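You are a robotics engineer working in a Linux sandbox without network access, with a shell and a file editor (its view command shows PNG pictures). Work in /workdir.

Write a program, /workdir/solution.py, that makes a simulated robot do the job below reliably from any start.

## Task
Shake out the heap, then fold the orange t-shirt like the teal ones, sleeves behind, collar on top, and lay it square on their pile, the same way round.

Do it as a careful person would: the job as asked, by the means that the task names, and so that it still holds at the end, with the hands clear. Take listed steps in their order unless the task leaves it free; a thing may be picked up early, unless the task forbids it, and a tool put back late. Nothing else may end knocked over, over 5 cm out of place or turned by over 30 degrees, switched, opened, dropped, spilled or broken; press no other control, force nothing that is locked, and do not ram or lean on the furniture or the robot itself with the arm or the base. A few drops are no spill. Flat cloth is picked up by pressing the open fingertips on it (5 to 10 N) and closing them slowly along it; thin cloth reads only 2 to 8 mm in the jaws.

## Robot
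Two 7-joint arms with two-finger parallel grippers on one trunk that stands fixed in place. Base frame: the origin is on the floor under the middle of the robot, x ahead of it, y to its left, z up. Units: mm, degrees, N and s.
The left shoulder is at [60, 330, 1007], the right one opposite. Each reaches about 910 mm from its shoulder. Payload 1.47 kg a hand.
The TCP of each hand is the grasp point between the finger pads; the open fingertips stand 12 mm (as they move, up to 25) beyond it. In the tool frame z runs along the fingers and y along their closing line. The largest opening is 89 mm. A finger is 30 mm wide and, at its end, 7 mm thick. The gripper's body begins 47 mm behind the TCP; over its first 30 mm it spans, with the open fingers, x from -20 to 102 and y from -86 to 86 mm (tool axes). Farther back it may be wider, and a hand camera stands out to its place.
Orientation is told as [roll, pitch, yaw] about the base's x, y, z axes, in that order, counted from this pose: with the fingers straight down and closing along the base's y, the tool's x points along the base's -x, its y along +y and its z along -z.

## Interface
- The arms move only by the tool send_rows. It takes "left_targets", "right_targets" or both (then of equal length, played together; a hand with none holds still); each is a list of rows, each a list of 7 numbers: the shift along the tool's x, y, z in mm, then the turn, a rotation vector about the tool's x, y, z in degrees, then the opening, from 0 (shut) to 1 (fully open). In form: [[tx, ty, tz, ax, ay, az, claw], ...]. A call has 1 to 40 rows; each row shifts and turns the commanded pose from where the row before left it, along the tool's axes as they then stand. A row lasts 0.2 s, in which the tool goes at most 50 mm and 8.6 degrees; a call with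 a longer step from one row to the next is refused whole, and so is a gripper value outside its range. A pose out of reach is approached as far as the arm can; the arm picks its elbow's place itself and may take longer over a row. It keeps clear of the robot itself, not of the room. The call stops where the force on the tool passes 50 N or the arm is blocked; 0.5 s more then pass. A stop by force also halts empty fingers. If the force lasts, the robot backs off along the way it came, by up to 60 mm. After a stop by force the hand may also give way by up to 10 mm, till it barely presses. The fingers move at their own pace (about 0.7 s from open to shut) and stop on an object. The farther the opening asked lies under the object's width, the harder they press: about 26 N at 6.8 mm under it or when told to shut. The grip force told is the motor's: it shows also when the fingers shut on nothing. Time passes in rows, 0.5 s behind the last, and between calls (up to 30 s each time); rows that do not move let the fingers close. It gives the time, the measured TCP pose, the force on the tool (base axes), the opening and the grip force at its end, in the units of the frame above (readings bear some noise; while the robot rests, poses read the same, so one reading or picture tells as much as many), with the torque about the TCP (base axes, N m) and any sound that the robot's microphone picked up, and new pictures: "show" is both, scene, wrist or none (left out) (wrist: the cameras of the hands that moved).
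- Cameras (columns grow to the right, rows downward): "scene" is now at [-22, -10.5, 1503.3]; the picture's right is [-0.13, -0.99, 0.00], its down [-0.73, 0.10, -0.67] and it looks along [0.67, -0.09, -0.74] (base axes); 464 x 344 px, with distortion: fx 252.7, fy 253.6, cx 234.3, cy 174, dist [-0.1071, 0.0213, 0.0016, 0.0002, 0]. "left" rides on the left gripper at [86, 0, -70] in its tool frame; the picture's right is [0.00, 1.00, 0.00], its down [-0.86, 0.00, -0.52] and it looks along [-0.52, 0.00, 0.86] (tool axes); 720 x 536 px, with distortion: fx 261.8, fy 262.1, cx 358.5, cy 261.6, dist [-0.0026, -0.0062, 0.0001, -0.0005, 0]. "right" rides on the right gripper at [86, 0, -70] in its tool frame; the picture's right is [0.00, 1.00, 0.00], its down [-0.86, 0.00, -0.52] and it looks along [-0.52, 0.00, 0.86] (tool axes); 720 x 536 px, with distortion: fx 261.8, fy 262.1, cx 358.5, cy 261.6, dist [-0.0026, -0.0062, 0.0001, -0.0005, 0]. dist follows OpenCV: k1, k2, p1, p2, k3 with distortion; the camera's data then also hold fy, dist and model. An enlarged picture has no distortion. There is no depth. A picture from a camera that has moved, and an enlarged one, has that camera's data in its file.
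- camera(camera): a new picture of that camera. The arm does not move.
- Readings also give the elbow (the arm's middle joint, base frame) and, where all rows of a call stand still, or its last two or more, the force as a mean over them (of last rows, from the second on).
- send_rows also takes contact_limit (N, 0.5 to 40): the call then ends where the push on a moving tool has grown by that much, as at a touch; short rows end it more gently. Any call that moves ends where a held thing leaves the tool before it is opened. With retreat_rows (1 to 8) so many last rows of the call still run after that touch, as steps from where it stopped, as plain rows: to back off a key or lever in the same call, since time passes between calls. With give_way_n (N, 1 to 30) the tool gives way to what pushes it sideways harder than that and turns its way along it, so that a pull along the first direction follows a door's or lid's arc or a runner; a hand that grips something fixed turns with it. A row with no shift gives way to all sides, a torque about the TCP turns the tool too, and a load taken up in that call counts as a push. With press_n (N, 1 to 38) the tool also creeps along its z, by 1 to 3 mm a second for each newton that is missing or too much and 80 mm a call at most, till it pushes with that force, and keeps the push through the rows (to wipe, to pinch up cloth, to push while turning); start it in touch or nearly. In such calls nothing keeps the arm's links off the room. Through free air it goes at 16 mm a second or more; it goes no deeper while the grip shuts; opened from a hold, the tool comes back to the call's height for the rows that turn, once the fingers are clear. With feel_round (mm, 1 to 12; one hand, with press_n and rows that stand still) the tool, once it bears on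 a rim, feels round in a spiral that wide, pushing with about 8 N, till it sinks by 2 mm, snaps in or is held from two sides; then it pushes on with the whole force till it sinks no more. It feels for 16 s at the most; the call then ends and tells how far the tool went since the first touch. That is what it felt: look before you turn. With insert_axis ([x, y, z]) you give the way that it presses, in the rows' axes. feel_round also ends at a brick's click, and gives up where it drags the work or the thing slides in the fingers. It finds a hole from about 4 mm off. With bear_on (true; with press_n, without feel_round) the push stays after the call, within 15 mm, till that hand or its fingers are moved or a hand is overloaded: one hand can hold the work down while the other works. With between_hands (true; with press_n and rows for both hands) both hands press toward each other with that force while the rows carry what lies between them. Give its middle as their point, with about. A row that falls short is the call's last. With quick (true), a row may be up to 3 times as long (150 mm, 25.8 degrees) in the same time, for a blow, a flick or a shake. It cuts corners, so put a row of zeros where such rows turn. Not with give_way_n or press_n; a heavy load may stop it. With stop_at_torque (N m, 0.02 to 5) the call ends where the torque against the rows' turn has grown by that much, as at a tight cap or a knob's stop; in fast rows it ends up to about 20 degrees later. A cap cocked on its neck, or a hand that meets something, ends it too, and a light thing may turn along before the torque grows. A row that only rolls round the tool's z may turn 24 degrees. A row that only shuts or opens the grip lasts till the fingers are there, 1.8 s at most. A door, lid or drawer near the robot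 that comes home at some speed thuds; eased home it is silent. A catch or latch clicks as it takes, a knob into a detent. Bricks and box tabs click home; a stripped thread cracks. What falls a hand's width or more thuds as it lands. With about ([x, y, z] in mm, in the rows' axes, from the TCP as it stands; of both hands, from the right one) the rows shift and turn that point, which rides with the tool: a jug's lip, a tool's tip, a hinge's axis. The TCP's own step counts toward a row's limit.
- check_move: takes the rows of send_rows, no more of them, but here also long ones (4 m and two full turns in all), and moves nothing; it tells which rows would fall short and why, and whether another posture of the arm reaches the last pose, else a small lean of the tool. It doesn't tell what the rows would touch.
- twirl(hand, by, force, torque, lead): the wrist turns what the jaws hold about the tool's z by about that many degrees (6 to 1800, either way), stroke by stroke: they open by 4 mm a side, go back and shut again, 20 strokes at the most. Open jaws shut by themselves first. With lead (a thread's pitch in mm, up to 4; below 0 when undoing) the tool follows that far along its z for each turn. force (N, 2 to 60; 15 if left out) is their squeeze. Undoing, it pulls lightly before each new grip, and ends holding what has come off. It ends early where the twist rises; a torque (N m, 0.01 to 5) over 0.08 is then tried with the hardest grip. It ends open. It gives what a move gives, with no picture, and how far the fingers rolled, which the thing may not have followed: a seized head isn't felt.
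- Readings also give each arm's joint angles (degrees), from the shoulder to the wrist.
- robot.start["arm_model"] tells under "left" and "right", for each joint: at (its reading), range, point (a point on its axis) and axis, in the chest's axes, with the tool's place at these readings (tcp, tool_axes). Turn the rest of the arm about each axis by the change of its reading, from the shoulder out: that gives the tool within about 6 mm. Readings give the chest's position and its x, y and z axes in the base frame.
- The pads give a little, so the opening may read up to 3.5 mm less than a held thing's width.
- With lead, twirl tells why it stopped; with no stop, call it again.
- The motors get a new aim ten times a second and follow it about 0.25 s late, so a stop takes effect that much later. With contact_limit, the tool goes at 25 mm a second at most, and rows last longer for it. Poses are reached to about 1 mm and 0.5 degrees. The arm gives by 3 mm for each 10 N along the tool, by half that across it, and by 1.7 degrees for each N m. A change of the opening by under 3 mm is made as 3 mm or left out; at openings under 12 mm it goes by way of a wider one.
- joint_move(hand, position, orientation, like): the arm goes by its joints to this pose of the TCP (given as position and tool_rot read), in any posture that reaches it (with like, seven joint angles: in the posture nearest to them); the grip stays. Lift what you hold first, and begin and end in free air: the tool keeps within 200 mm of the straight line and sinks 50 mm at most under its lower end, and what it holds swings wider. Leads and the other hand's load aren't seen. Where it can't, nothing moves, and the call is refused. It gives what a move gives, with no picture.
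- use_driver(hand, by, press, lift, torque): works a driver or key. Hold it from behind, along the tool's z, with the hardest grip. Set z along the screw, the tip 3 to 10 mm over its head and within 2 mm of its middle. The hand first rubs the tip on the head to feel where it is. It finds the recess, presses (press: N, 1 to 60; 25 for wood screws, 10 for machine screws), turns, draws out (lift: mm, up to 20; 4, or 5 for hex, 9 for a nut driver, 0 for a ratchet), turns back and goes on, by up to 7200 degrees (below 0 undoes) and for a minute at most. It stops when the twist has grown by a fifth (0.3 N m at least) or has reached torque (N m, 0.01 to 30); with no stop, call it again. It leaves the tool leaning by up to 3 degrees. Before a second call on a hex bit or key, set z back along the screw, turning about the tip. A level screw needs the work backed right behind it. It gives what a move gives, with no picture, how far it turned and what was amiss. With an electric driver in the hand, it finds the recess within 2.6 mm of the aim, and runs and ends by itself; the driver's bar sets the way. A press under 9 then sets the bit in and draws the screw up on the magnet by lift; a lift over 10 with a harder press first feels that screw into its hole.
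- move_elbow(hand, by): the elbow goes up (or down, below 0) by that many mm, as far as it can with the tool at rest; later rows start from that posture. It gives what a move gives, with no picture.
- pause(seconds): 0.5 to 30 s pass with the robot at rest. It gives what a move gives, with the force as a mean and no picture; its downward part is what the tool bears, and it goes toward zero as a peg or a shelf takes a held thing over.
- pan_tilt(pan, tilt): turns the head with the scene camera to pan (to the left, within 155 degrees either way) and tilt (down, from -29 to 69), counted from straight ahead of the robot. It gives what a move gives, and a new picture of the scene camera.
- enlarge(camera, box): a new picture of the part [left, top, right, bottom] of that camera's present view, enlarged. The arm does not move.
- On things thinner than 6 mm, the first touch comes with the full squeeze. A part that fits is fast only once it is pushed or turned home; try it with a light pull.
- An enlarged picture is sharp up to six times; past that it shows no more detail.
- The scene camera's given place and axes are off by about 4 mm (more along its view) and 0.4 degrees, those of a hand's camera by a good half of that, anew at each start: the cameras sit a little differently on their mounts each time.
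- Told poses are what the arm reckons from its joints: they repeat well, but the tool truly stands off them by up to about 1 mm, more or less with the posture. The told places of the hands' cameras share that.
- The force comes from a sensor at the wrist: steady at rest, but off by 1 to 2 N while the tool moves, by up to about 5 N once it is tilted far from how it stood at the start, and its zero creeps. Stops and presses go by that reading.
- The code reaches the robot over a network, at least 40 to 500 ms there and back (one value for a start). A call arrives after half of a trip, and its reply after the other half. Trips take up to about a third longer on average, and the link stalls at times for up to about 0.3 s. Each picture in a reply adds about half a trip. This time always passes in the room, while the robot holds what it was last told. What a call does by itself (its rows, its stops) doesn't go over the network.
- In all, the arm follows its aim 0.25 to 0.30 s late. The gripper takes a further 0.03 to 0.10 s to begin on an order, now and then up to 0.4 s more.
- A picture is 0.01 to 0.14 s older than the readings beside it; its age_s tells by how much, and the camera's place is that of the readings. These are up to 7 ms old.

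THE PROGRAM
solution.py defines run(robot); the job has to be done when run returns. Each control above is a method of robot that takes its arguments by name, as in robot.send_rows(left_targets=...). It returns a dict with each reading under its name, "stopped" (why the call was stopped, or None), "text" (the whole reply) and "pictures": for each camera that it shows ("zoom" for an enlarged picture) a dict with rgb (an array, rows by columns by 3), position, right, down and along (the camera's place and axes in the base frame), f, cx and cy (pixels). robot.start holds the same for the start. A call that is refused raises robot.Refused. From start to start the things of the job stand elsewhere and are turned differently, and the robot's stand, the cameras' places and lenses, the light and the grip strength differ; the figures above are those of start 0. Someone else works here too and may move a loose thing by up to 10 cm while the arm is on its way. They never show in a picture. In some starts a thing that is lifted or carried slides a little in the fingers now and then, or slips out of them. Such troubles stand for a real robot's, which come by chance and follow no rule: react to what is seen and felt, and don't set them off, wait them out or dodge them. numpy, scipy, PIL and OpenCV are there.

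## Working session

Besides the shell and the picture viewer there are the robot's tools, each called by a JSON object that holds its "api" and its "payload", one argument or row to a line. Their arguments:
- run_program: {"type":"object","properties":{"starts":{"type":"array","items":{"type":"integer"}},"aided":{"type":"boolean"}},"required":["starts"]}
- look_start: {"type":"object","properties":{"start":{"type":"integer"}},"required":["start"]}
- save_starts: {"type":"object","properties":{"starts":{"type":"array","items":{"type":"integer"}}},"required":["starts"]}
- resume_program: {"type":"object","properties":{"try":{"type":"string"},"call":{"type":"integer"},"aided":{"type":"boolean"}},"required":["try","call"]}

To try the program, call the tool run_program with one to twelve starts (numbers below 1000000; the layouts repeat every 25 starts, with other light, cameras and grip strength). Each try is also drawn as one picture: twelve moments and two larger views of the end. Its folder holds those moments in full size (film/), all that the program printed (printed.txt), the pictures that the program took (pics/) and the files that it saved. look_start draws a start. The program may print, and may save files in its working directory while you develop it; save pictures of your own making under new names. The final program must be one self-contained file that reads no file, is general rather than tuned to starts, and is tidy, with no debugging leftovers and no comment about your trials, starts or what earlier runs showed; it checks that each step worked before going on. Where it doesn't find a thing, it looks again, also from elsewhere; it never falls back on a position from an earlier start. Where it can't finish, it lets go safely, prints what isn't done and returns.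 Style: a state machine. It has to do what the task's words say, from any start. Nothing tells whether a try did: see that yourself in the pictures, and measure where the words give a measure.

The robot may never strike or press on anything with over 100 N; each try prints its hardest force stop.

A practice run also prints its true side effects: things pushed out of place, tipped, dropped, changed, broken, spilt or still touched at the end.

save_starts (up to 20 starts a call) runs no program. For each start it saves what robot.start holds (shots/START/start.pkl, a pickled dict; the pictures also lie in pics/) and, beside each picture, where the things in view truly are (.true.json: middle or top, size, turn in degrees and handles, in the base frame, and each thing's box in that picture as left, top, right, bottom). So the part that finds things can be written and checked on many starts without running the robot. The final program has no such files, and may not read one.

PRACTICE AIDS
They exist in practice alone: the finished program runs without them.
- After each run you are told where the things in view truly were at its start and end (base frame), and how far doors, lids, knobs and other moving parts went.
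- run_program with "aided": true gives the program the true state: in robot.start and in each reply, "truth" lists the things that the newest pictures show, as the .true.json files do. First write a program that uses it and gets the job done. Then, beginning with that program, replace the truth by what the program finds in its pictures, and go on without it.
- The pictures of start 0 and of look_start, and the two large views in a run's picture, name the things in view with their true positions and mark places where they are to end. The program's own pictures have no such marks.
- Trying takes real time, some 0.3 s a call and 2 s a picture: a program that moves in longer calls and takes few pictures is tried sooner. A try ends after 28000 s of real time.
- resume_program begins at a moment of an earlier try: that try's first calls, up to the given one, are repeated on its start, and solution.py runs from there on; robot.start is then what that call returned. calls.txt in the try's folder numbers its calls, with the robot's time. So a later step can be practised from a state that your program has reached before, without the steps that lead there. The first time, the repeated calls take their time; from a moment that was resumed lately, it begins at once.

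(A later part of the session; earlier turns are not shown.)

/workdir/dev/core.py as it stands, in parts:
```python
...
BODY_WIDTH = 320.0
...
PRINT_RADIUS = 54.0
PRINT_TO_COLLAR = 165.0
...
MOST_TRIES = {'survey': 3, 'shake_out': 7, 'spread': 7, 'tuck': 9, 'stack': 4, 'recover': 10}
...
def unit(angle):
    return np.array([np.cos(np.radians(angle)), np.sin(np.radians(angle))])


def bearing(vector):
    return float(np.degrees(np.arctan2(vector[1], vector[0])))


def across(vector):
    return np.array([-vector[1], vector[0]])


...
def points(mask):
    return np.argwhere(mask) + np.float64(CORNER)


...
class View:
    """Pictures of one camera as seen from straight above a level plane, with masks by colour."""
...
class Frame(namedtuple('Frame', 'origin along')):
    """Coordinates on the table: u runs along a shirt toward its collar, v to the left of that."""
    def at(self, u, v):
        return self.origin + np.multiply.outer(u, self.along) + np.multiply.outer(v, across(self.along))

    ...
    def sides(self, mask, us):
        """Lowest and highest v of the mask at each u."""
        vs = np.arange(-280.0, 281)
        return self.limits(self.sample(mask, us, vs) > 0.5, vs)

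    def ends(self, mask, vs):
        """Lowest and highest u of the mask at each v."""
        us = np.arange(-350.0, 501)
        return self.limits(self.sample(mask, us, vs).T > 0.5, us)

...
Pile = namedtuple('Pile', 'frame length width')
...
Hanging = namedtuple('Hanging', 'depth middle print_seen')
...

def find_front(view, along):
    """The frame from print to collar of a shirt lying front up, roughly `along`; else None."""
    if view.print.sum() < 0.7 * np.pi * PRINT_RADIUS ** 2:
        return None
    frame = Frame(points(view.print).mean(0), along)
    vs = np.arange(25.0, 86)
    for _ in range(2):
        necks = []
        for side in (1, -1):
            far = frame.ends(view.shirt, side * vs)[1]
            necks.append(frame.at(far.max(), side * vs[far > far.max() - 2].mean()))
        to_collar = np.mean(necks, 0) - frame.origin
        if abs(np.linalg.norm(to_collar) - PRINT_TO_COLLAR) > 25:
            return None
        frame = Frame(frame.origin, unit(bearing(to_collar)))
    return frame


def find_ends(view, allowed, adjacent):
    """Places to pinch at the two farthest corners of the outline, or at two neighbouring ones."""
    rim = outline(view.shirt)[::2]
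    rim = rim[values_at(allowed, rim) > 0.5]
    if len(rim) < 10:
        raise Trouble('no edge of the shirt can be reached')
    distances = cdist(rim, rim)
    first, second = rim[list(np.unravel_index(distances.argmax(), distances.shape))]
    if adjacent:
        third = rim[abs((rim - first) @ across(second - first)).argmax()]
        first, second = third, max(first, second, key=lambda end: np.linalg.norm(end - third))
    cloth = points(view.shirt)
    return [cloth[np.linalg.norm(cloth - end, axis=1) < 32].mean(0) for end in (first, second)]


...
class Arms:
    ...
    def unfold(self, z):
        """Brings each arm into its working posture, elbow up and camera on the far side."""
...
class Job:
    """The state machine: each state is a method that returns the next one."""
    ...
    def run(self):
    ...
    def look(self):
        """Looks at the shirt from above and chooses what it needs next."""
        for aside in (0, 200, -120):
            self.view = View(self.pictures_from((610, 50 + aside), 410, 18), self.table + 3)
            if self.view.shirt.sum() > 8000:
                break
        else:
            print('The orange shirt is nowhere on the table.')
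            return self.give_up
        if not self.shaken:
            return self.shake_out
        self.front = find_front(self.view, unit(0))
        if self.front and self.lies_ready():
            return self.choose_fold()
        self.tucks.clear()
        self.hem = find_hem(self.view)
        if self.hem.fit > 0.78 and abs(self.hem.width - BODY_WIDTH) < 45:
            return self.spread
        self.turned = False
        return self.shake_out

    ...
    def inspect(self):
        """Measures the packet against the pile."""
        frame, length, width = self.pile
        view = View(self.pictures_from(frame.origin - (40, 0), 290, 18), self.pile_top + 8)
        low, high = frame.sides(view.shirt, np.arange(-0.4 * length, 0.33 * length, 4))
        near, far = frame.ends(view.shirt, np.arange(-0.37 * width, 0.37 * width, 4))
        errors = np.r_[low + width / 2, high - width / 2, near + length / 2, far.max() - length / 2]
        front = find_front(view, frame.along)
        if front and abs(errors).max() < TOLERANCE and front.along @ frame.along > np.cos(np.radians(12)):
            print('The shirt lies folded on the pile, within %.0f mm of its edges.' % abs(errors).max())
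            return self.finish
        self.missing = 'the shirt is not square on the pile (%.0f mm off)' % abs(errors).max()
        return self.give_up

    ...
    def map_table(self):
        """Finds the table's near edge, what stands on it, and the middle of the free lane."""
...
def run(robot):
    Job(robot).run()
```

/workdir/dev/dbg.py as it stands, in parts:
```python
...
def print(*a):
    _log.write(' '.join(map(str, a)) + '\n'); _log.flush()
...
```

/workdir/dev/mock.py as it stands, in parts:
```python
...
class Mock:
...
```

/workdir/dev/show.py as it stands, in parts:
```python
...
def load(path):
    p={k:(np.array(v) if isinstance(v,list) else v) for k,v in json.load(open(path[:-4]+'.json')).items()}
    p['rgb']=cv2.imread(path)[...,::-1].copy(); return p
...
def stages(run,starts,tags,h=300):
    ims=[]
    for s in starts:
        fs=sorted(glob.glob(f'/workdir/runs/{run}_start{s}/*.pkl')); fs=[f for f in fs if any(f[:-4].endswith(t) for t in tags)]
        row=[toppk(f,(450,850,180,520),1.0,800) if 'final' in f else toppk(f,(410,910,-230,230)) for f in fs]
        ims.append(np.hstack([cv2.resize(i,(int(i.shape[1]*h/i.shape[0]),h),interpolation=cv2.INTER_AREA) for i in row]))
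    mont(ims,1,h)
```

```bash
cd /workdir; cat dev/dbg.py; echo ------; cat dev/fs.py | head -30; echo ------; cat dev/mock.py; echo -----; cat dev/show.py; echo ----; cat /tmp/t.py; ls runs | tail -15; ls runs/009_start0; nproc
```

```text
# ---- dev wrapper
import builtins, pickle, time, sys
_log = open('log.txt', 'w'); _t0 = time.time(); D = dict(T=None, P=None, n=0, clock=0)
def print(*a):
    _log.write(' '.join(map(str, a)) + '\n'); _log.flush()
def _note(l):
    for t in l.get('truth', []) or []:
        if 'orange' in t['name']: D['T'] = t; D['fresh'] = True
        if 'teal' in t['name'] and t['centre'][2] > 765: D['P'] = t
def _keep(tag, pics):
    D['n'] += 1; pickle.dump(dict(pictures=pics, T=D['T'], P=D['P']), open('%02d_%s.pkl' % (D['n'], tag), 'wb'))
class Proxy:
    def __init__(s, r): s.r = r; s.start = r.start; s.Refused = r.Refused; _note(r.start); s.k = 0
    def __getattr__(s, name):
        def call(**k):
            fs = []; f = sys._getframe(1)
            while f and len(fs) < 4: fs.append(f.f_code.co_name); f = f.f_back
            if name == 'send_rows' and D.get('fault'): k = D['fault'](fs, k)
            D['fresh'] = False; l = getattr(s.r, name)(**k); _note(l); s.k += 1; D['clock'] = l.get('clock', D['clock'])
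            if name in ('enlarge', 'camera'): return l
            print('#%d %s t=%.1f w=%.0f' % (s.k, '<'.join(x for x in fs if x not in ('move', 'run', 'inner')), l['clock'], time.time() - _t0), ' | '.join(
                '%s %s op%.1f F%s e%.0f' % (h[0], np.int_(np.round(l[h + '_position'] + 25 * (Rotation.from_euler('xyz', l[h + '_tool_rot'], degrees=True).as_matrix() @ [0, 0, -1.]))).tolist(), l[h + '_opening'], l[h + '_ft_force'], l[h + '_elbow'][1]) for h in SIDE))
            extra = [t for t in l['text'].split('\n') if t and not any(t.startswith(x) for x in ('clock', 'left_', 'right_', 'chest', 'head', 'left joints', 'right joints', 'stops so'))]
            extra = [t for t in extra if 'as much as was asked' not in t]
            if extra: print('  !!', extra)
            if D['fresh'] and 'own_corners' in D['T']: print('     T', np.int_(D['T']['own_corners']).tolist(), D['T']['neck'], D['T']['lies_open'], D['T']['top_z'])
            return l
        return call
def _wrap(name, fmt=lambda r: r):
    f = globals()[name]
    def inner(*a, **k):
        r = f(*a, **k); print('  ', name, fmt(r)); return r
    globals()[name] = inner
np.set_printoptions(precision=2, suppress=True, legacy='1.25' if np.__version__ >= '2' else False)
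for _n in ('surface_height', 'find_pile', 'find_hem', 'find_front', 'find_ends', 'find_hanging'): _wrap(_n)
class DevJob(Job):
    last = 'survey'
    def pictures_from(s, xy, height, lean):
        p = Job.pictures_from(s, xy, height, lean); who = sys._getframe(1).f_code.co_name
        _keep({'look': s.last, 'inspect': 'final'}.get(who, who), dict(left=p[0], zoom=p[1]))
        if who == 'inspect':
            c = project(s.robot.start['pictures']['scene'], np.array([[[*s.pile.frame.origin, 790.]]])); u, v = int(c[0][0, 0]), int(c[1][0, 0])
            _keep('oblique', dict(zoom=s.robot.enlarge(camera='scene', box=[u - 60, v - 45, u + 60, v + 45])['pictures']['zoom'])); print('FINAL', D['T'], D['P'])
        return p
    def map_table(s): Job.map_table(s); print('   edge', s.edge, 'lane', s.lane, 'table', s.table, 'pile_top', s.pile_top)
    def still_there(s, picture, xy):
        view = View([picture], s.table + 3); around = xy + np.mgrid[-45:46:3, -45:46:3].reshape(2, -1).T
        known = values_at(view.orange | view.wood, around) > 0.9; changed = abs(values_at(view.orange, around) - values_at(s.view.orange, around)) > 0.5
        print('   still', xy, round(known.mean(), 2), round(changed[known].mean(), 2) if known.any() else None)
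        return Job.still_there(s, picture, xy) or D.get('trust')
    def choose_fold(s):
        lo, hi = s.front.sides(s.view.shirt, np.arange(-240., 150, 30)); print('   strip', np.int_(lo).tolist(), np.int_(hi).tolist()); return Job.choose_fold(s)
def _state(name):
    def inner(s):
        print('==', name, 'table', s.table)
        if name != 'look': s.last = name
        if D['clock'] > D['limit'] and name not in ('inspect', 'stack'): print('dev time limit'); return None
        return getattr(Job, name)(s)
    inner.__name__ = name; setattr(DevJob, name, inner)
for _n in MOST_TRIES.keys() | {'look', 'inspect'}: _state(_n)
def run(robot):
    k = FS.get(round(robot.start['pictures']['scene']['f'], 1)); D['limit'] = LIMIT
    V = VARS.get(k, {}); print(k, V); D.update({a: b for a, b in V.items() if a.islower()}); globals().update({a: b for a, b in V.items() if not a.islower()})
    D.setdefault('trust', TRUST)
    DevJob(Proxy(robot)).run()
------
FS = {252.7: 0, 240.6: 1, 230.5: 2, 271.9: 3, 272.6: 4, 234.8: 5, 258.4: 6, 230.8: 7, 221.4: 8, 227.7: 9, 272.3: 10, 233.6: 11, 246.6: 12, 268.2: 13, 253.7: 14, 213.9: 15, 226.3: 16, 225.2: 17, 262.1: 18, 237.0: 19, 260.7: 20, 264.6: 21, 228.0: 22, 263.3: 23, 228.9: 24}
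------
"""Dry run: integrates rows, checks limits and reach; pictures are canned."""
import pickle, sys, os, glob, numpy as np
from scipy.spatial.transform import Rotation as Rot
R0=np.diag([-1.,1,-1]); SH={'left':np.array([60.,330,1007]),'right':np.array([60.,-330,1007])}
class Mock:
    class Refused(Exception): pass
    def __init__(s,start,looks):
        s.start=pickle.load(open(f'/workdir/shots/{start}/start.pkl','rb')); s.looks=looks; s.k=-1; s.t=0; s.calls=0
        import json; s.truth=json.load(open(f'/workdir/shots/{start}/pics/000_scene.true.json'))['things']+[dict(name='teal',centre=[640,355,771],yaw=-85)]
        s.start['truth']=s.truth
        s.p={h:np.array(s.start[h+'_position']) for h in SH}; s.R={h:R0.copy() for h in SH}; s.c={h:1 for h in SH}; s.F=0
    def reply(s,pics={},stopped=None):
        d=dict(s.start); d.update(clock=s.t,text='',pictures=pics,truth=s.truth,stopped=stopped); s.calls+=1
        for h in SH:
            d[h+'_position']=list(s.p[h]); d[h+'_tool_rot']=list(Rot.from_matrix(s.R[h]@R0).as_euler('xyz',degrees=True)); d[h+'_opening']=max(5,89*s.c[h]); d[h+'_ft_force']=[0,0,s.F]
        return d
    def send_rows(s,left_targets=None,right_targets=None,quick=False,show='none',contact_limit=None,press_n=None,**k):
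        T={h:r for h,r in (('left',left_targets),('right',right_targets)) if r}
        n=len(next(iter(T.values()))); assert 1<=n<=40 and all(len(r)==n for r in T.values())
        st=None
        if contact_limit: n=(n+1)//2; st='the force on the tool changed by as much as was asked'
        for i in range(n):
            for h,r in T.items():
                w=np.array(r[i]); m=3 if quick else 1; assert np.isfinite(w).all()
                assert np.linalg.norm(w[:3])<=50*m and np.linalg.norm(w[3:6])<=8.6*m and 0<=w[6]<=1,w
                s.p[h]=s.p[h]+s.R[h]@w[:3]; s.R[h]=s.R[h]@Rot.from_rotvec(w[3:6],degrees=True).as_matrix(); s.c[h]=w[6]
                z=s.R[h][:,2]; a=s.p[h]-247*z-SH[h]; sp=np.hypot(a@z,np.sqrt(a@a-(a@z)**2)-76)
                if sp>640: print('REACH call',s.calls,h,s.p[h].round(),round(sp))
                for c in [(102,86,-47),(102,-86,-47),(102,0,-47)]:
                    if (s.p[h]+s.R[h]@(np.array(c)*[1,.6,1]))[2]<745 and s.p[h][0]>440: print('BODY low',s.calls,h,s.p[h].round())
            if np.linalg.norm(s.p['left']-s.p['right'])<110: print('CLOSE',s.calls,s.p)
        s.t+=.2*n+.7; s.F=7 if press_n else 0
        return s.reply(s.start['pictures'],st)
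    def joint_move(s,hand,position,orientation,like=None):
        s.p[hand]=np.array(position,float); s.R[hand]=Rot.from_euler('xyz',orientation,degrees=True).as_matrix()@R0; s.t+=4; return s.reply()
    def camera(s,camera):
        if camera!='left': return s.reply(s.start['pictures'])
        s.k=min(s.k+1,len(s.looks)-1); d=pickle.load(open(s.looks[s.k],'rb')); p=d['pictures']; s.cur=p
        return s.reply({camera:p.get('left',p['zoom'])})
    def enlarge(s,camera,box): return s.reply({'zoom':s.cur['zoom'] if camera=='left' else s.start['pictures']['scene']})
    def pan_tilt(s,pan,tilt): return s.reply(s.start['pictures'])
    def pause(s,seconds): s.t+=seconds; return s.reply()
if __name__=='__main__':
    looks=[os.path.abspath(x) for x in sys.argv[2:]]; src=open('/workdir/solution.py').read()
    os.makedirs('/tmp/mock',exist_ok=True); os.chdir('/tmp/mock')
    for st in sys.argv[1].split(','):
        g={'__name__':'solution'}; exec(compile(src,'/workdir/solution.py','exec'),g); m=Mock(int(st),looks); g['run'](m); print(st,'ok t',round(m.t),'calls',m.calls)
-----
import sys,glob,json,pickle; sys.path.insert(0,'/workdir/dev')
from cam import *
def load(path):
    p={k:(np.array(v) if isinstance(v,list) else v) for k,v in json.load(open(path[:-4]+'.json')).items()}
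    p['rgb']=cv2.imread(path)[...,::-1].copy(); return p
def mont(ims,cols,h=None,name='/tmp/m.png'):
    h=h or max(i.shape[0] for i in ims)
    ims=[cv2.resize(i,(int(i.shape[1]*h/i.shape[0]),h),interpolation=cv2.INTER_AREA if h<i.shape[0] else cv2.INTER_CUBIC) for i in ims]
    rows=[np.hstack(ims[i:i+cols]) for i in range(0,len(ims),cols)]
    w=max(r.shape[1] for r in rows)
    save(name,np.vstack([np.pad(r,((0,0),(0,w-r.shape[1]),(0,0))) for r in rows]))
def top(path,z=743,box=(400,950,-350,350),s=1.0):
    p=load(path) if isinstance(path,str) else path
    return grid(ortho(p,z,*box,s),*box,s)
def tag(im,t):
    im=im.copy(); cv2.putText(im,str(t),(5,im.shape[0]-8),0,0.6,(255,255,0),2); return im
def pk(path):
    d=pickle.load(open(path,'rb')); p=d['pictures']; return p.get('zoom') or p.get('left'), d.get('T')
def toppk(path,box=(400,950,-300,300),s=1.0,z=743):
    p,T=pk(path); im=ortho(p,z,*box,s)
    if T:
        for q,c in zip(T['own_corners']+[T['neck']],[(0,255,0)]*2+[(0,255,255)]*2+[(255,0,255)]):
            cv2.circle(im,(int((box[3]-q[1])/s),int((box[1]-q[0])/s)),3,c,-1)
    for x in range(-(-box[0]//100)*100,box[1],100): cv2.putText(im,'-%d'%x,(0,int((box[1]-x)/s)+4),0,0.4,(255,255,255))
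    for y in range(-(-box[2]//100)*100,box[3],100): cv2.putText(im,'|%d'%y,(int((box[3]-y)/s)-1,10),0,0.4,(255,255,255))
    return tag(im,path.split('/')[-2][4:]+' '+path.split('/')[-1][:-4]+(' %.2f'%T['lies_open'] if T else ''))
def stages(run,starts,tags,h=300):
    ims=[]
    for s in starts:
        fs=sorted(glob.glob(f'/workdir/runs/{run}_start{s}/*.pkl')); fs=[f for f in fs if any(f[:-4].endswith(t) for t in tags)]
        row=[toppk(f,(450,850,180,520),1.0,800) if 'final' in f else toppk(f,(410,910,-230,230)) for f in fs]
        ims.append(np.hstack([cv2.resize(i,(int(i.shape[1]*h/i.shape[0]),h),interpolation=cv2.INTER_AREA) for i in row]))
    mont(ims,1,h)
----
import sys,glob,pickle,os,time,json
exec(open('/workdir/dev/core.py').read()); np.set_printoptions(precision=2,suppress=True)
sys.path.insert(0,'/workdir/dev'); from show import load
for f in sorted(glob.glob('/workdir/runs/009*/*.pkl')):
    if 'hang' in f: continue
    d=pickle.load(open(f,'rb')); p=d['pictures']; t=time.time(); v=View([p['left'],p['zoom']],790 if 'final' in f else 743); t1=time.time()-t
    fr=find_front(v,unit(0)); s=f[18:]+' wr%.2f'%v.wood_red
    if fr is not None: s+=' front %s %.1f neck v %.0f'%(fr.origin.round(),bearing(fr.along),(np.array(d['T']['neck'][:2])-fr.origin)@across(fr.along))+' hem %.0f'%np.median(fr.ends(v.shirt,np.arange(-60.,61,5))[0])+' hv %s'%np.int_((np.array(d['T']['own_corners'])[:2,:2]-fr.origin)@across(fr.along))
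    if 'pass' in f or 'start5/' in f: t=time.time(); h=find_hem(v); s+=' HEM %s %.0f w%.0f fit%.2f (%.1fs)'%(h.frame.origin.round(),bearing(h.frame.along),h.width,h.fit,time.time()-t)
    print(s)
print(t1)
for r in ('008_start2','008_start4','008_start6','008_start9','009_start5','009_start8'):
  for k,z in ((1,1057),(2,1180)):
    f=sorted(glob.glob(f'/workdir/runs/{r}/pics/*scene.png'))[1+k]; print(r,k,find_hanging(load(f),740,np.array([620 if k==2 else 640,0,z])))
008_start7
008_start8
008_start9
009_start0
009_start1
009_start10
009_start12
009_start2
009_start3
009_start4
009_start5
009_start6
009_start7
009_start8
009_start9
01_hang.pkl
02_pass1.pkl
03_pass2.pkl
04_side.pkl
05_side.pkl
06_mhang.pkl
07_final.pkl
calls.txt
film
film.png
log.txt
pics
printed.txt
solution.py
2
```

```bash
cd /workdir; cat dev/e6.py; cat dev/fk.py
```

```text
def aim(tip, z, x, claw=0):
    """pose with fingers along z and the tool's x as near to x as can be"""
    z = z / np.linalg.norm(z); tilt = np.degrees(np.arccos(-z[2])); lean = tilt * z[:2] / max(np.hypot(z[0], z[1]), 1e-9)
    R = axes(P((0, 0), 0, lean, 0))
    return P(tip, tip[2], lean, np.degrees(np.arctan2(-x @ R[:, 1], x @ R[:, 0])), claw)
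def within(h, tip, z, x, lim=630):
    far = tip - SH[h]; far = far / np.linalg.norm(far); best = None
    for f in np.arange(0, 1, 0.02):
        p = aim(tip, (1 - f) * z + f * far, x); s = span(h, p)
        if s <= lim: return p, True
        if best is None or s < best[0]: best = s, p
    return best[1], False
def tips(b):
    oc = np.array(b.truth['own_corners'])[2:, :2]; return oc[np.argsort(oc[:, 1])]
def pass1(b, swap):
    b.pinch(dict(right=contact('right', tips(b)[0], 0, .5)), hover=130, via=[dict(left=P((540, 240), 920, claw=.5))])
    b.go(dict(right=moved(b.now('right'), dz=25)), dict(right=P((660, -165), 770)), show='scene')
    b.pinch(dict(left=contact('left', tips(b)[1], 0, .5)), hover=130)
    b.go(dict(left=moved(b.now('left'), dz=35)), both(640, 150, 950), both(640, 170, 1080))
    w = stretch(b, 260); shake(b, 640, w, 1080)
    b.keep('hang', dict(zoom=b.r.enlarge(camera='scene', box=[130, 50, 330, 200])['pictures']['zoom']))
    if swap:
        def pair(y, z, a, r, far='left'):
            e = unit(a) * r; c = np.array([645, y])
            return dict(left=P(c + e, z, (0, 0), a - 90), right=P(c - e, z, (0, 0), a - 90))
        b.go(pair(80, 1070, 45, 170), pair(150, 1040, 0, 150), dict(pair(-20, 800, 0, 150), step=35), dict(pair(-40, 762, 0, 150), step=20)); b.log('turned')
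        at = {h: b.pos(h)[:2] for h in HANDS}
        b.release(HANDS, op=.5, up=110)
        b.go(dict(left=P((690, 170), 900, claw=.5), right=P((560, -220), 900, claw=.5)))
        b.go(dict(left=P((560, 170), 900, claw=.5), right=P((660, -200), 900, claw=.5)), show='scene'); b.log('swapped')
        b.pinch(dict(left=contact('left', at['right'], 0, .5), right=contact('right', at['left'], 0, .5)), hover=100)
        def pair(y, z, a, r):
            e = unit(a) * r; c = np.array([645, y])
            return dict(left=P(c + e, z, (0, 0), (a - 180) * .5), right=P(c - e, z, (0, 0), (a - 180) * .5))
        b.go({h: moved(b.now(h), dz=40) for h in HANDS}, pair(20, 1000, 170, 150), pair(10, 1080, 130, 160), both(640, 170, 1080))
        w = stretch(b, 260); shake(b, 640, w, 1080)
        b.keep('hang', dict(zoom=b.r.enlarge(camera='scene', box=[130, 50, 330, 200])['pictures']['zoom']))
    lay(b, w, 770, 490, 290, yc=0)
def hempass(b, v, V):
    sc, o, d, W = find_hem(v); print('hem', sc, o, d, W)
    Ps = {}; drift = {}
    for h, sg in (('left', 1), ('right', -1)):
        n = perp(d) * np.sign(perp(d)[1]) * sg
        u = np.nanmedian(ends(v, v.shirt, o, d, np.arange(120, 141.) * np.sign(n @ perp(d)))[0])
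        Ps[h] = contact(h, o + d * (u + 12) + n * (W / 2 - 18), -sg * 90, .35); drift[h] = d * 15
    b.pinch(Ps, drift=drift, hover=100)
    sp = -90
    b.go({h: moved(b.now(h), dz=40) for h in HANDS}, both(660, 122, 1000, spin=sp), both(620, 118, 1200, spin=sp))
    w = stretch(b, 170); shake(b, 620, w, 1200, spin=sp)
    lay(b, w, V['xf'], 475, 420, yc=20, spin=sp, lean_end=V['hlean'], sweep=15)
def tuck(b, v, o, d, sg, V):
    n = perp(d) * sg; far = 'left' if sg > 0 else 'right'; near = 'right' if sg > 0 else 'left'
    v0 = V['v0']; op = V['op']; H = V['H']
    e0, e1 = ends(v, v.shirt, o, d, sg * np.arange(v0 - 8, v0 + 9.)); u0, u1 = np.nanmedian(e0), np.nanmedian(e1); print('tuck', sg, u0, u1)
    a = o + n * v0 + d * (u0 + V['ins']); a = a + d * max(0, 462 - a[0])
    Ps = {far: contact(far, o + n * v0 + d * (u1 - V['ins']), bearing(d), op), near: contact(near, a, bearing(d), op, lean=d * V['nlean'])}
    b.pinch(Ps, hover=70, show='wrist', via=[{far: moved(Ps[far], n * 90 - d * 80, 130), near: moved(Ps[near], -n * 200, 130)}])
    Q = {h: b.now(h) for h in HANDS}
    def at(s, z, pull=0, lean=0, **k):
        leg = {}
        for h, q in Q.items():
            p = moved(q, -n * s + d * pull * (0.5 if h == far else -0.5), z); p[3:5] -= n * lean; leg[h] = p
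        return {**leg, **k}
    b.go(at(8, 22, 0, step=15))
    pull = 0
    if V['ten']:
        g0 = (b.pos(far) - b.pos(near)) @ np.r_[d, 0]
        b.go(at(8, 22, 24), contact_limit=V['ten'], step=3); pull = (b.pos(far) - b.pos(near)) @ np.r_[d, 0] - g0 - 2; b.log('ttaut'); print('pull', pull)
    b.go(at(H * V['k'] * .5, H * .55, pull, step=30), at(H * V['k'], H, pull, step=30), at(H * V['k'], H, pull, n=2), show='both'); b.log('ttop')
    el = V['elean']; zl = 7 + np.sin(np.radians(el)) * 20
    b.go(at(H * V['k'] * .5, H * .55, pull, el * .3, step=22), at(20, 32, pull, el * .8, step=22), at(9 - V['over'], zl, pull * .5, el, step=10), show='wrist'); b.log('tdown')
    b.release(HANDS, op=.3, sweep={h: n * V['sweep'] for h in HANDS}, up=90)
    b.go({far: moved(b.now(far), n * 70 - d * 120, 60), near: moved(b.now(near), -n * 230, 50)})
def mid(b, v, o, d, V):
    us = np.arange(30, 380, 10.); lo, hi = sides(v, v.shirt, o, d, us); print('strip', lo, hi)
    e0, e1 = ends(v, v.shirt, o, d, np.arange(-70, 71, 5.)); u0, u1 = np.nanmedian(e0), np.nanmax(e1)
    Lc = V['Lc']; uf = u1 - Lc; print('len', u0, u1, uf)
    l, r = sides(v, v.shirt, o, d, np.arange(uf - 15, uf + 16.)); n = perp(d); op = V['mop']
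    Ps = dict(left=contact('left', o + d * uf + n * (np.nanmedian(r) - V['mins']), bearing(d) + 90, op), right=contact('right', o + d * uf + n * (np.nanmedian(l) + V['mins']), bearing(d) - 90, op))
    b.pinch(Ps, hover=70, show='wrist', via=[dict(left=moved(Ps['left'], n * 70, 130), right=moved(Ps['right'], -n * 70, 130))], press=V['mpress'])
    Q = {h: b.now(h) for h in HANDS}
    at = lambda s, z, pull=0, **k: {**{h: moved(Q[h], d * s + n * pull * sg / 2, z) for h, sg in (('left', 1), ('right', -1))}, **k}
    b.go(at(10, 35, step=20)); g0 = (b.pos('left') - b.pos('right'))[:2] @ n
    b.go(at(10, 35, 20), contact_limit=2, step=3); pull = (b.pos('left') - b.pos('right'))[:2] @ n - g0 - 3; b.log('mtaut'); print('pull', pull)
    w = (g0 + pull) / 2
    b.go(at(V['peel'] * .6, 140, pull, step=30), at(V['peel'], 240, pull, step=30), at(V['peel'] * .7, 305, pull, step=30), show='both'); b.log('mhang')
    b.keep('mhang', dict(zoom=b.r.enlarge(camera='scene', box=[150, 60, 310, 180])['pictures']['zoom']))
    pc = np.array(b.pile['centre'][:2]); pd = unit(b.pile['yaw'] + 90); pn = perp(pd); ZP = 782; hold = 13
    print('pile', pc, pd)
    def pose(s, z, lean, **k):
        zd = np.r_[pd * np.sin(np.radians(lean)), -np.cos(np.radians(lean))]
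        for back in np.arange(0, 80, 2.):
            for psi in np.arange(0, V['psi'] + 1, 4.):
                e = pn * np.cos(np.radians(psi)) + pd * np.sin(np.radians(psi)); c = pc + pd * (s - back)
                tip = np.r_[c - w * e, z]
                if np.linalg.norm(tip - SH['right']) < V['D']: break
            else: continue
            break
        r, ok = within('right', tip, zd, -np.r_[e, 0]); l, _ = within('left', np.r_[c + w * e, z], zd, np.r_[e, 0])
        print('pose', s, back, psi, ok, r.round().tolist(), round(span('right', r)))
        return dict(left=l, right=r, **k)
    ll = V['lean']; s0 = 114 - V['e']; z0 = ZP + Lc - hold + V['dz']; s1 = -114 + hold
    b.go(pose(20, z0 + 45, ll * .7, step=35), pose(s0, z0 + 22, ll, step=25), auto=False, show='both'); b.log('over')
    le = V['le']; legs = [pose(s0, z0, ll, step=12)]
    for f in (.15, .35, .6, .85): legs.append(pose(s0 + f * (s1 - s0), z0 + f * (ZP + 26 - z0), ll + f * (le - ll), step=20))
    b.go(*legs[:3], auto=False, show='both'); b.log('touch')
    b.go(*legs[3:], pose(s1, ZP + 17, le, step=10), auto=False, show='both'); b.log('laid')
    Q = {h: b.now(h) for h in HANDS}
    b.go(dict({h: moved(q, dz=1, claw=.35) for h, q in Q.items()}, n=3), dict({h: moved(q, -pd * 45, 8, .35) for h, q in Q.items()}, step=12), {h: moved(q, -pd * 45, 110, .35) for h, q in Q.items()}, show='both'); b.log('free')
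    b.go(dict(right=P((520, 0), 940, (0, 0), -45, .35)), dict(right=P((530, -290), 930, claw=.35)))
    b.look('final', 800, at=(pc[0] - 40, pc[1], 1020))
BASE = dict(xf=880, hlean=10, v0=97, op=.33, ins=17, nlean=15, H=130, k=1., ten=2, over=5, elean=15, sweep=20, Lc=232, mop=.4, mins=16, mpress=7, peel=100, psi=20, D=895, lean=55, e=20, dz=0, le=35)
VARS = {0: {}, 5: dict(H=100, op=.4, mop=.5, lean=30, e=10), 7: dict(k=.8, over=0, elean=0, mop=.3, lean=75, e=35), 8: dict(op=.25, over=10, elean=25, peel=30, lean=30, e=0, le=50), 10: dict(H=150, k=.8, ten=0, mop=.5, mins=24, psi=0, D=905), 12: dict(sweep=0, elean=25, nlean=0, peel=150, dz=-12, le=20),
        1: dict(hlean=0, nlean=0), 2: dict(op=.4, ins=25, D=908, psi=28, lean=75, e=35), 3: dict(k=.6, H=135, mpress=10, le=55), 4: dict(hlean=20, elean=0, sweep=28, mins=10, dz=10), 6: dict(ten=4, op=.28, mop=.33, lean=40, psi=0), 9: dict(H=115, over=12, nlean=25, peel=0, lean=75, e=20, le=45)}
def run(robot):
    k = FS[round(robot.start['pictures']['scene']['f'], 1)]; V = {**BASE, **VARS[k]}; print(k, V)
    b = Bot(robot); faceup = b.truth['neck'][0] < 650
    b.ready(); pass1(b, faceup); v = b.look('pass1'); hempass(b, v, V); v = b.look('pass2')
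    sc, o, d, W = find_hem(v); print('hem', sc, o, d, W)
    tuck(b, v, o, d, 1, V); v = b.look('side')
    us = np.arange(40, 370, 10.); lo, hi = sides(v, v.shirt, o, d, us); print('edge', hi)
    tuck(b, v, o, d, -1, V); v = b.look('side')
    mid(b, v, o, d, V)
import pickle,numpy as np
from scipy.spatial.transform import Rotation as Rot
AM=pickle.load(open('/workdir/shots/0/start.pkl','rb'))['arm_model']
def fk(h,q):
    m=AM[h]; R=np.eye(3); t=np.zeros(3); pts=[]; ax=[]
    for i in range(7):
        p=np.array(m['point'][i]); a=np.array(m['axis'][i]); pts.append(R@p+t+[0,0,1007]); ax.append(R@a)
        Q=Rot.from_rotvec(a/np.linalg.norm(a)*np.radians(q[i]-m['at'][i])).as_matrix()
        t=R@(p-Q@p)+t; R=R@Q
    return np.array(pts),np.array(ax),R@np.array(m['tcp'])+t+[0,0,1007],R@np.array(m['tool_axes']).T
```

```bash
cd /workdir; python3 -c "
import sys; sys.path.insert(0,'dev')
from show import *
stages('009',[0,5,7,8],['pass1','pass2','side','final'],h=330)
"
```

```text
(no output)
```

View /tmp/m.png

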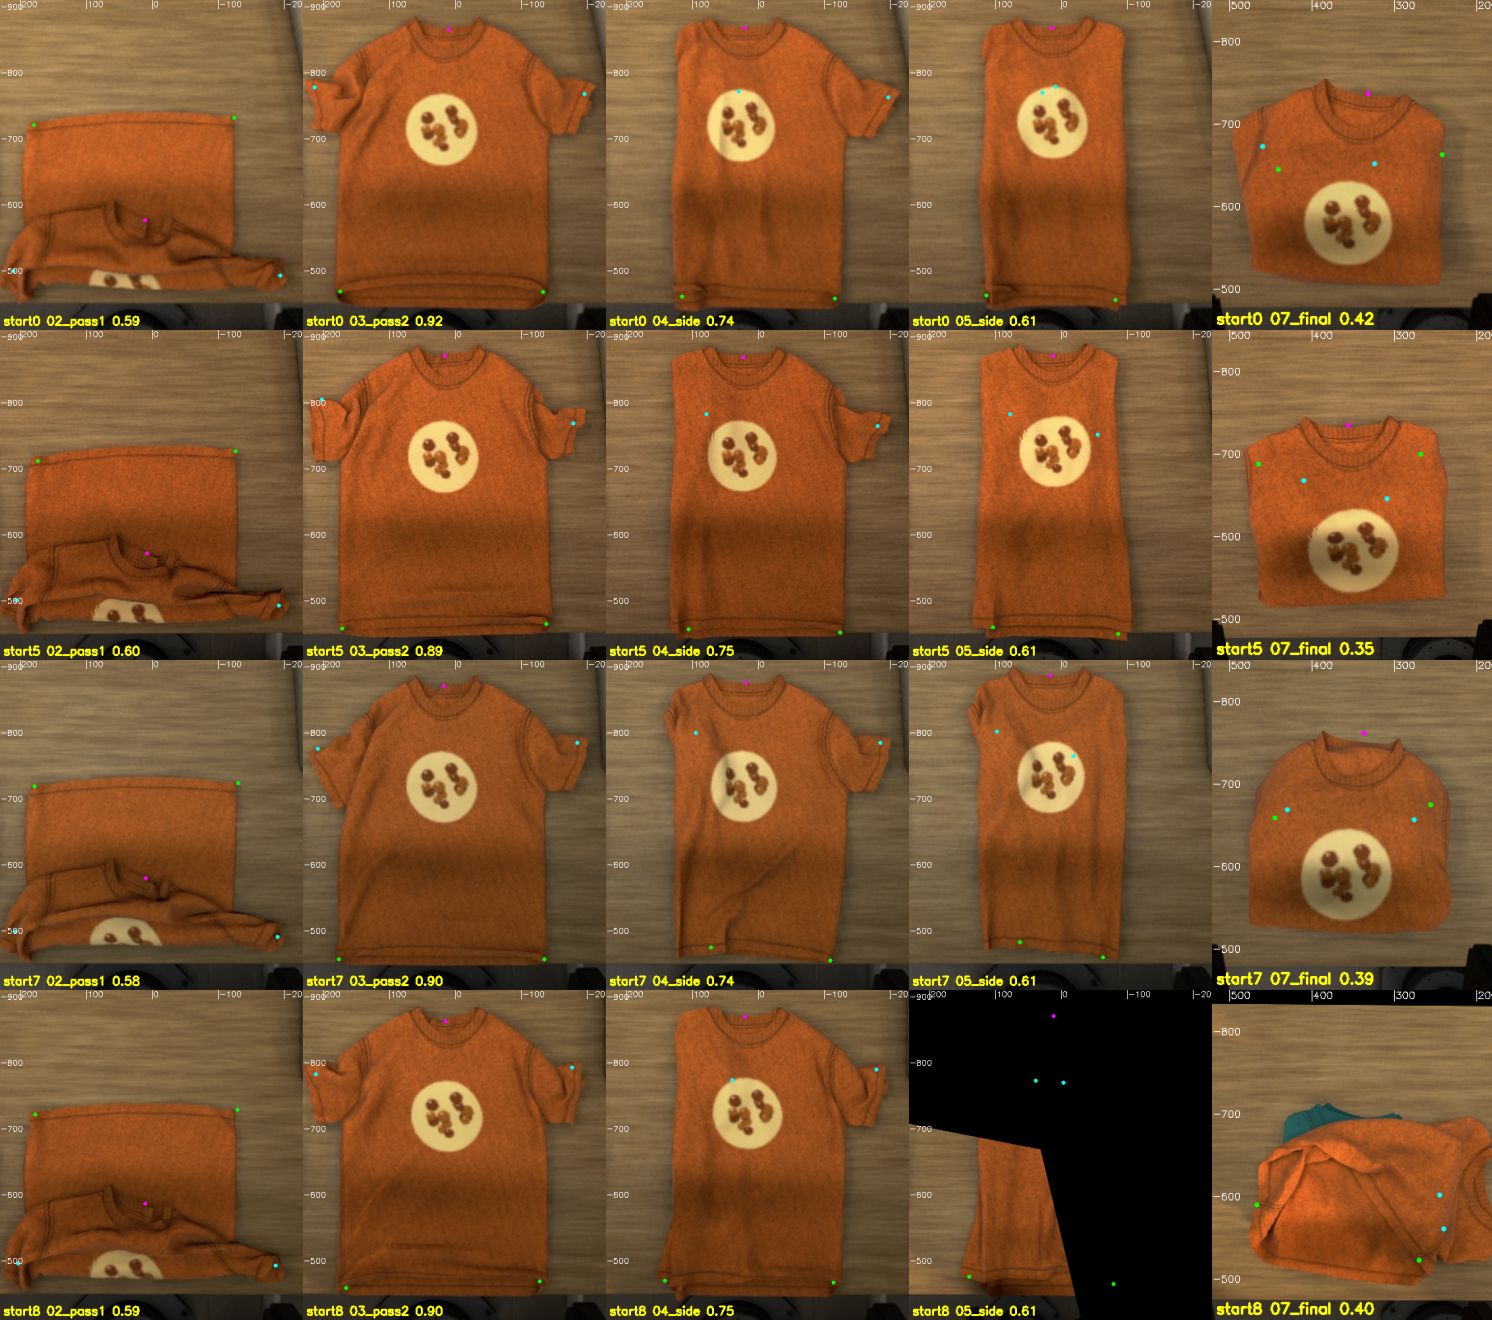

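```bash
cd /workdir; python3 - <<'E'
s=open('dev/core.py').read()
old=s[s.index("def find_front("):s.index("def find_ends(")]
new='''def find_front(view, along, folded_width):
    """The middle line of a shirt lying front up, roughly `along`, with its origin at the print; else None."""
    if view.print.sum() < 0.7 * np.pi * PRINT_RADIUS ** 2:
        return None
    centre = points(view.print).mean(0)
    frame = Frame(centre, along)
    vs, us = np.arange(25.0, 86), np.arange(-230.0, -110, 10)
    for _ in range(3):
        necks = []
        for side in (1, -1):
            far = frame.ends(view.shirt, side * vs)[1]
            necks.append(frame.at(far.max(), side * vs[far > far.max() - 2].mean()))
        collar, waist = np.mean(necks, 0), centre
        if abs(np.linalg.norm(collar - centre) - PRINT_TO_COLLAR) > 25:
            return None
        edges = np.median(frame.sides(view.shirt, us), axis=1)
        if edges[1] - edges[0] > 0.7 * folded_width:
            halves = np.where(abs(edges) > (BODY_WIDTH + folded_width) / 4, BODY_WIDTH, folded_width) / 2
            waist = frame.at(us.mean(), np.mean(edges - halves * (-1, 1)))
        along = unit(bearing(collar - waist))
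        frame = Frame(collar + along * ((centre - collar) @ along), along)
    return frame


'''
s=s.replace(old,new)
s=s.replace("find_front(self.view, unit(0))","find_front(self.view, unit(0), self.pile.width)").replace("find_front(view, frame.along)","find_front(view, frame.along, width)")
open('dev/core.py','w').write(s)
E
cat > /tmp/t.py <<'E'
import sys,glob,pickle,os,time,json
exec(open('/workdir/dev/core.py').read()); np.set_printoptions(precision=2,suppress=True)
for f in sorted(glob.glob('/workdir/runs/009*/*.pkl')):
    if 'hang' in f or 'pass1' in f: continue
    d=pickle.load(open(f,'rb')); p=d['pictures']; v=View([p['left'],p['zoom']],790 if 'final' in f else 743)
    fr=find_front(v,unit(5),210); s=f[18:]
    if fr is not None: s+=' front %s %.1f neck v %.0f'%(fr.origin.round(),bearing(fr.along),(np.array(d['T']['neck'][:2])-fr.origin)@across(fr.along))+' hem %.0f'%np.median(fr.ends(v.shirt,np.arange(-60.,61,5))[0])+' hv %s'%np.int_((np.array(d['T']['own_corners'])[:2,:2]-fr.origin)@across(fr.along))
    print(s)
print(d['T'])
E
python3 /tmp/t.py; cat runs/009_start5/printed.txt | tail -20
```

```text
start0/03_pass2.pkl front [714.  15.] -1.2 neck v -3 hem -270 hv [ 153 -154]
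start0/04_side.pkl front [720.  24.] -1.1 neck v -1 hem -275 hv [  86 -145]
start0/05_side.pkl front [724.  10.] 1.4 neck v -1 hem -278 hv [108 -87]
start0/07_final.pkl front [578. 355.] 4.5 neck v -37 hem -76 hv [  79 -120]
start1/04_pass2.pkl front [691.  11.] -3.3 neck v 11 hem -235 hv [ 153 -147]
start1/05_side.pkl front [702.  -5.] 4.2 neck v 2 hem -249 hv [176 -91]
start1/06_side.pkl front [711.  -0.] -0.9 neck v 2 hem -268 hv [149 -87]
start1/08_final.pkl front [568. 349.] 10.3 neck v -1 hem -71 hv [  82 -100]
start10/03_pass2.pkl front [715.  15.] -2.4 neck v 9 hem -271 hv [ 160 -155]
start10/04_side.pkl front [718.  24.] -3.0 neck v 1 hem -274 hv [  62 -152]
start10/05_side.pkl front [722.   3.] 2.9 neck v 2 hem -278 hv [108 -56]
start10/07_final.pkl front [584. 350.] 3.4 neck v -1 hem -71 hv [  91 -121]
start12/03_pass2.pkl front [719.  14.] -1.5 neck v 4 hem -270 hv [ 155 -156]
start12/04_side.pkl front [720.  22.] -1.9 neck v 2 hem -273 hv [  91 -156]
start12/05_side.pkl front [719.  22.] -1.9 neck v 2 hem -273 hv [  91 -156]
start12/07_final.pkl front [593. 379.] -1.5 neck v -1 hem -66 hv [ 114 -114]
start2/04_pass2.pkl front [702.  10.] -3.1 neck v -2 hem -259 hv [ 164 -134]
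start2/05_side.pkl front [707.  21.] -3.8 neck v -1 hem -264 hv [  53 -131]
start2/06_side.pkl front [713.  11.] -2.4 neck v -1 hem -260 hv [  64 -106]
start2/08_final.pkl front [591. 336.] -0.9 neck v 64 hem -65 hv [125 -60]
start3/04_pass2.pkl front [712.  -2.] 3.8 neck v 4 hem -270 hv [ 195 -106]
start3/05_side.pkl front [719.  -3.] 5.8 neck v 6 hem -278 hv [156 -85]
start3/06_side.pkl front [719.  -7.] 4.0 neck v -2 hem -277 hv [150 -98]
start3/08_final.pkl front [569. 370.] 4.2 neck v 1 hem -72 hv [ 103 -112]
start4/04_pass2.pkl
start4/05_side.pkl
start4/06_side.pkl
start4/08_final.pkl
start5/03_pass2.pkl front [718.  13.] -0.9 neck v 5 hem -272 hv [ 154 -155]
start5/04_side.pkl front [720.  24.] -1.2 neck v 1 hem -274 hv [  75 -154]
start5/05_side.pkl front [728.  -0.] 4.7 neck v 1 hem -283 hv [124 -63]
start5/07_final.pkl front [581. 349.] 2.5 neck v -0 hem -66 hv [110 -86]
start6/04_pass2.pkl front [713.  26.] 0.8 neck v -1 hem -275 hv [ 157 -129]
start6/05_side.pkl front [721.  33.] -0.6 neck v 1 hem -263 hv [  37 -125]
start6/06_side.pkl front [725.  20.] 0.7 neck v 1 hem -266 hv [  51 -100]
start6/08_final.pkl front [592. 375.] -4.6 neck v -1 hem -68 hv [  71 -113]
start7/03_pass2.pkl front [718.  17.] -0.7 neck v 2 hem -270 hv [ 155 -156]
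start7/04_side.pkl front [719.  24.] -1.2 neck v -3 hem -256 hv [  42 -139]
start7/05_side.pkl front [732.  17.] 0.6 neck v -3 hem -263 hv [ 47 -78]
start7/07_final.pkl front [588. 358.] 5.0 neck v -37 hem -72 hv [  79 -109]
start8/03_pass2.pkl front [719.  14.] -1.0 neck v 2 hem -272 hv [ 146 -147]
start8/04_side.pkl front [725.   1.] 7.6 neck v -1 hem -282 hv [172 -80]
start8/05_side.pkl
start8/07_final.pkl
start9/04_pass2.pkl front [722.  10.] -1.1 neck v -6 hem -271 hv [ 154 -147]
start9/05_side.pkl front [725.  20.] -2.2 neck v -4 hem -274 hv [  81 -151]
start9/06_side.pkl front [735.  -3.] 3.1 neck v -3 hem -269 hv [126 -44]
start9/08_final.pkl front [579. 355.] -1.1 neck v -3 hem -64 hv [132 -98]
{'name': 'orange t-shirt', 'centre': [618.0, 355.0, 792.0], 'corners': [[520.0, 247.0, 782.0], [711.0, 244.0, 796.0], [714.0, 471.0, 775.0], [528.0, 471.0, 797.0]], 'top_z': 820.0, 'own_corners': [[682.0, 485.0, 741.0], [659.0, 254.0, 756.0], [660.0, 270.0, 785.0], [672.0, 414.0, 789.0]], 'lies_open': 0.36, 'neck': [739.0, 348.0, 783.0]}
```

```bash
cd /workdir; sed -i 's/vs, us = np.arange(25.0, 86), np.arange(-230.0, -110, 10)/vs, us = np.arange(25.0, 71), np.arange(-230.0, -110, 10)/' dev/core.py
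cat > dev/mock2.py <<'E'
"""Dry run of core.py with canned looks."""
import sys,pickle,json; sys.path.insert(0,'/workdir/dev')
from mock import Mock
from show import load
exec(open('/workdir/dev/core.py').read()); np.set_printoptions(precision=1,suppress=True)
def mk(start,looks,pile=(640,355,5),seen=(0,),**consts):
    globals().update(consts)
    m=Mock(start,looks); it=iter(looks); sn=iter(seen)
    globals()['find_hanging']=lambda *a: Hanging(300,0,bool(next(sn,0)))
    class J(Job):
        def survey(s):
            s.arms.unfold(980); s.pictures_from((610,50),410,18,1); s.pictures_from((600,330),290,18,1)
            s.table=740; s.pile_top=781; s.view=View([m.start['pictures']['left']],743); s.map_table(); s.edge=447; s.lane=18
            s.pile=Pile(Frame(np.array(pile[:2],float),unit(pile[2])),213,178); return s.shake_out
        def pictures_from(s,xy,h,lean,skip=0):
            m.cur=m.start['pictures']|{'zoom':0}; Job.pictures_from(s,xy,h,lean)
            if skip: return
            p=pickle.load(open('/workdir/runs/'+next(it),'rb'))['pictures']; print('  t',round(m.t),'calls',m.calls); return [p['left'],p['zoom']]
        def still_there(s,*a): return True
    for n in MOST_TRIES.keys()-{'survey'}|{'inspect'}:
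        def f(s,n=n): print('==',n); return getattr(Job,n)(s)
        f.__name__=n; setattr(J,n,f)
    J(m).run(); print('end',round(m.t))
if __name__=='__main__':
    mk(0,['009_start0/02_pass1.pkl','009_start0/03_pass2.pkl']+['009_start0/05_side.pkl']*4+['009_start0/07_final.pkl'])
    import glob; print(glob.glob('/workdir/runs/008_start[2469]/*.pkl'))
E
python3 dev/mock2.py 2>&1 | tail -60
```

```text
REACH call 69 right [836.  90. 784.] 657
REACH call 69 right [836.  90. 778.] 658
REACH call 69 right [836.  90. 772.] 660
REACH call 70 right [836.  90. 772.] 660
REACH call 70 right [836.  90. 772.] 660
REACH call 70 right [836.  90. 772.] 660
REACH call 71 right [836.  91. 772.] 660
REACH call 71 right [836.  92. 772.] 661
REACH call 71 right [836.  94. 772.] 662
REACH call 71 right [836.  95. 772.] 662
REACH call 71 right [836.  97. 772.] 663
REACH call 72 right [835.  96. 811.] 654
REACH call 72 right [832.  90. 825.] 643
  t 181 calls 80
== shake_out
REACH call 81 right [835.  89. 855.] 641
REACH call 81 right [835.  89. 820.] 648
REACH call 81 right [836.  90. 784.] 657
REACH call 81 right [836.  90. 778.] 658
REACH call 81 right [836.  90. 772.] 660
REACH call 82 right [836.  90. 772.] 660
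REACH call 82 right [836.  90. 772.] 660
REACH call 82 right [836.  90. 772.] 660
REACH call 83 right [836.  91. 772.] 660
REACH call 83 right [836.  92. 772.] 661
REACH call 83 right [836.  94. 772.] 662
REACH call 83 right [836.  95. 772.] 662
REACH call 83 right [836.  97. 772.] 663
REACH call 84 right [835.  96. 811.] 654
REACH call 84 right [832.  90. 825.] 643
  t 210 calls 92
== shake_out
REACH call 94 right [692. 244. 818.] 641
REACH call 94 right [693. 244. 782.] 650
REACH call 94 right [693. 244. 776.] 652
REACH call 94 right [693. 244. 771.] 654
REACH call 95 right [693. 244. 771.] 654
REACH call 95 right [693. 244. 771.] 654
REACH call 95 right [693. 244. 771.] 654
REACH call 96 right [693. 246. 771.] 655
REACH call 96 right [692. 247. 771.] 656
REACH call 96 right [692. 248. 771.] 657
REACH call 96 right [692. 250. 771.] 657
REACH call 96 right [692. 251. 771.] 658
REACH call 97 right [692. 251. 783.] 655
REACH call 97 right [692. 251. 795.] 652
REACH call 97 right [692. 248. 797.] 642
Traceback (most recent call last):
  File "/workdir/dev/mock2.py", line 25, in <module>
    mk(0,['009_start0/02_pass1.pkl','009_start0/03_pass2.pkl']+['009_start0/05_side.pkl']*4+['009_start0/07_final.pkl'])
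    ~~^^^^^^^^^^^^^^^^^^^^^^^^^^^^^^^^^^^^^^^^^^^^^^^^^^^^^^^^^^^^^^^^^^^^^^^^^^^^^^^^^^^^^^^^^^^^^^^^^^^^^^^^^^^^^^^^^^
  File "/workdir/dev/mock2.py", line 23, in mk
    J(m).run(); print('end',round(m.t))
    ~~~~~~~~^^
  File "<string>", line 566, in run
  File "<string>", line 597, in look
  File "/workdir/dev/mock2.py", line 18, in pictures_from
    p=pickle.load(open('/workdir/runs/'+next(it),'rb'))['pictures']; print('  t',round(m.t),'calls',m.calls); return [p['left'],p['zoom']]
                                        ~~~~^^^^
StopIteration
```

```bash
cd /workdir; python3 - <<'E'
s=open('dev/mock2.py').read()
s=s[:s.index("if __name__")]+'''if __name__=='__main__':
    mk(0,['009_start0/02_pass1.pkl']+['009_start0/03_pass2.pkl']*4+['009_start0/05_side.pkl']*1+['009_start0/07_final.pkl'],pile=(666,352,21))
'''
open('dev/mock2.py','w').write(s)
E
python3 dev/mock2.py 2>&1 | tail -60; ls runs/008_start2 runs/008_start4
```

```text
== shake_out
  t 47 calls 24
== spread
  t 76 calls 36
== tuck
  t 95 calls 44
== tuck
  t 113 calls 52
== tuck
  t 131 calls 60
== tuck
  t 150 calls 68
== stack
== inspect
  t 178 calls 78
Not done: the shirt is not square on the pile (60 mm off).
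end 179
runs/008_start2:
01_pass1.pkl
02_pass2.pkl
03_side.pkl
04_side.pkl
05_half.pkl
06_hang.pkl
07_final.pkl
calls.txt
film
film.png
log.txt
pics
printed.txt
solution.py

runs/008_start4:
01_pass1.pkl
02_pass2.pkl
03_side.pkl
04_side.pkl
05_half.pkl
06_hang.pkl
07_final.pkl
calls.txt
film
film.png
log.txt
pics
printed.txt
solution.py
```

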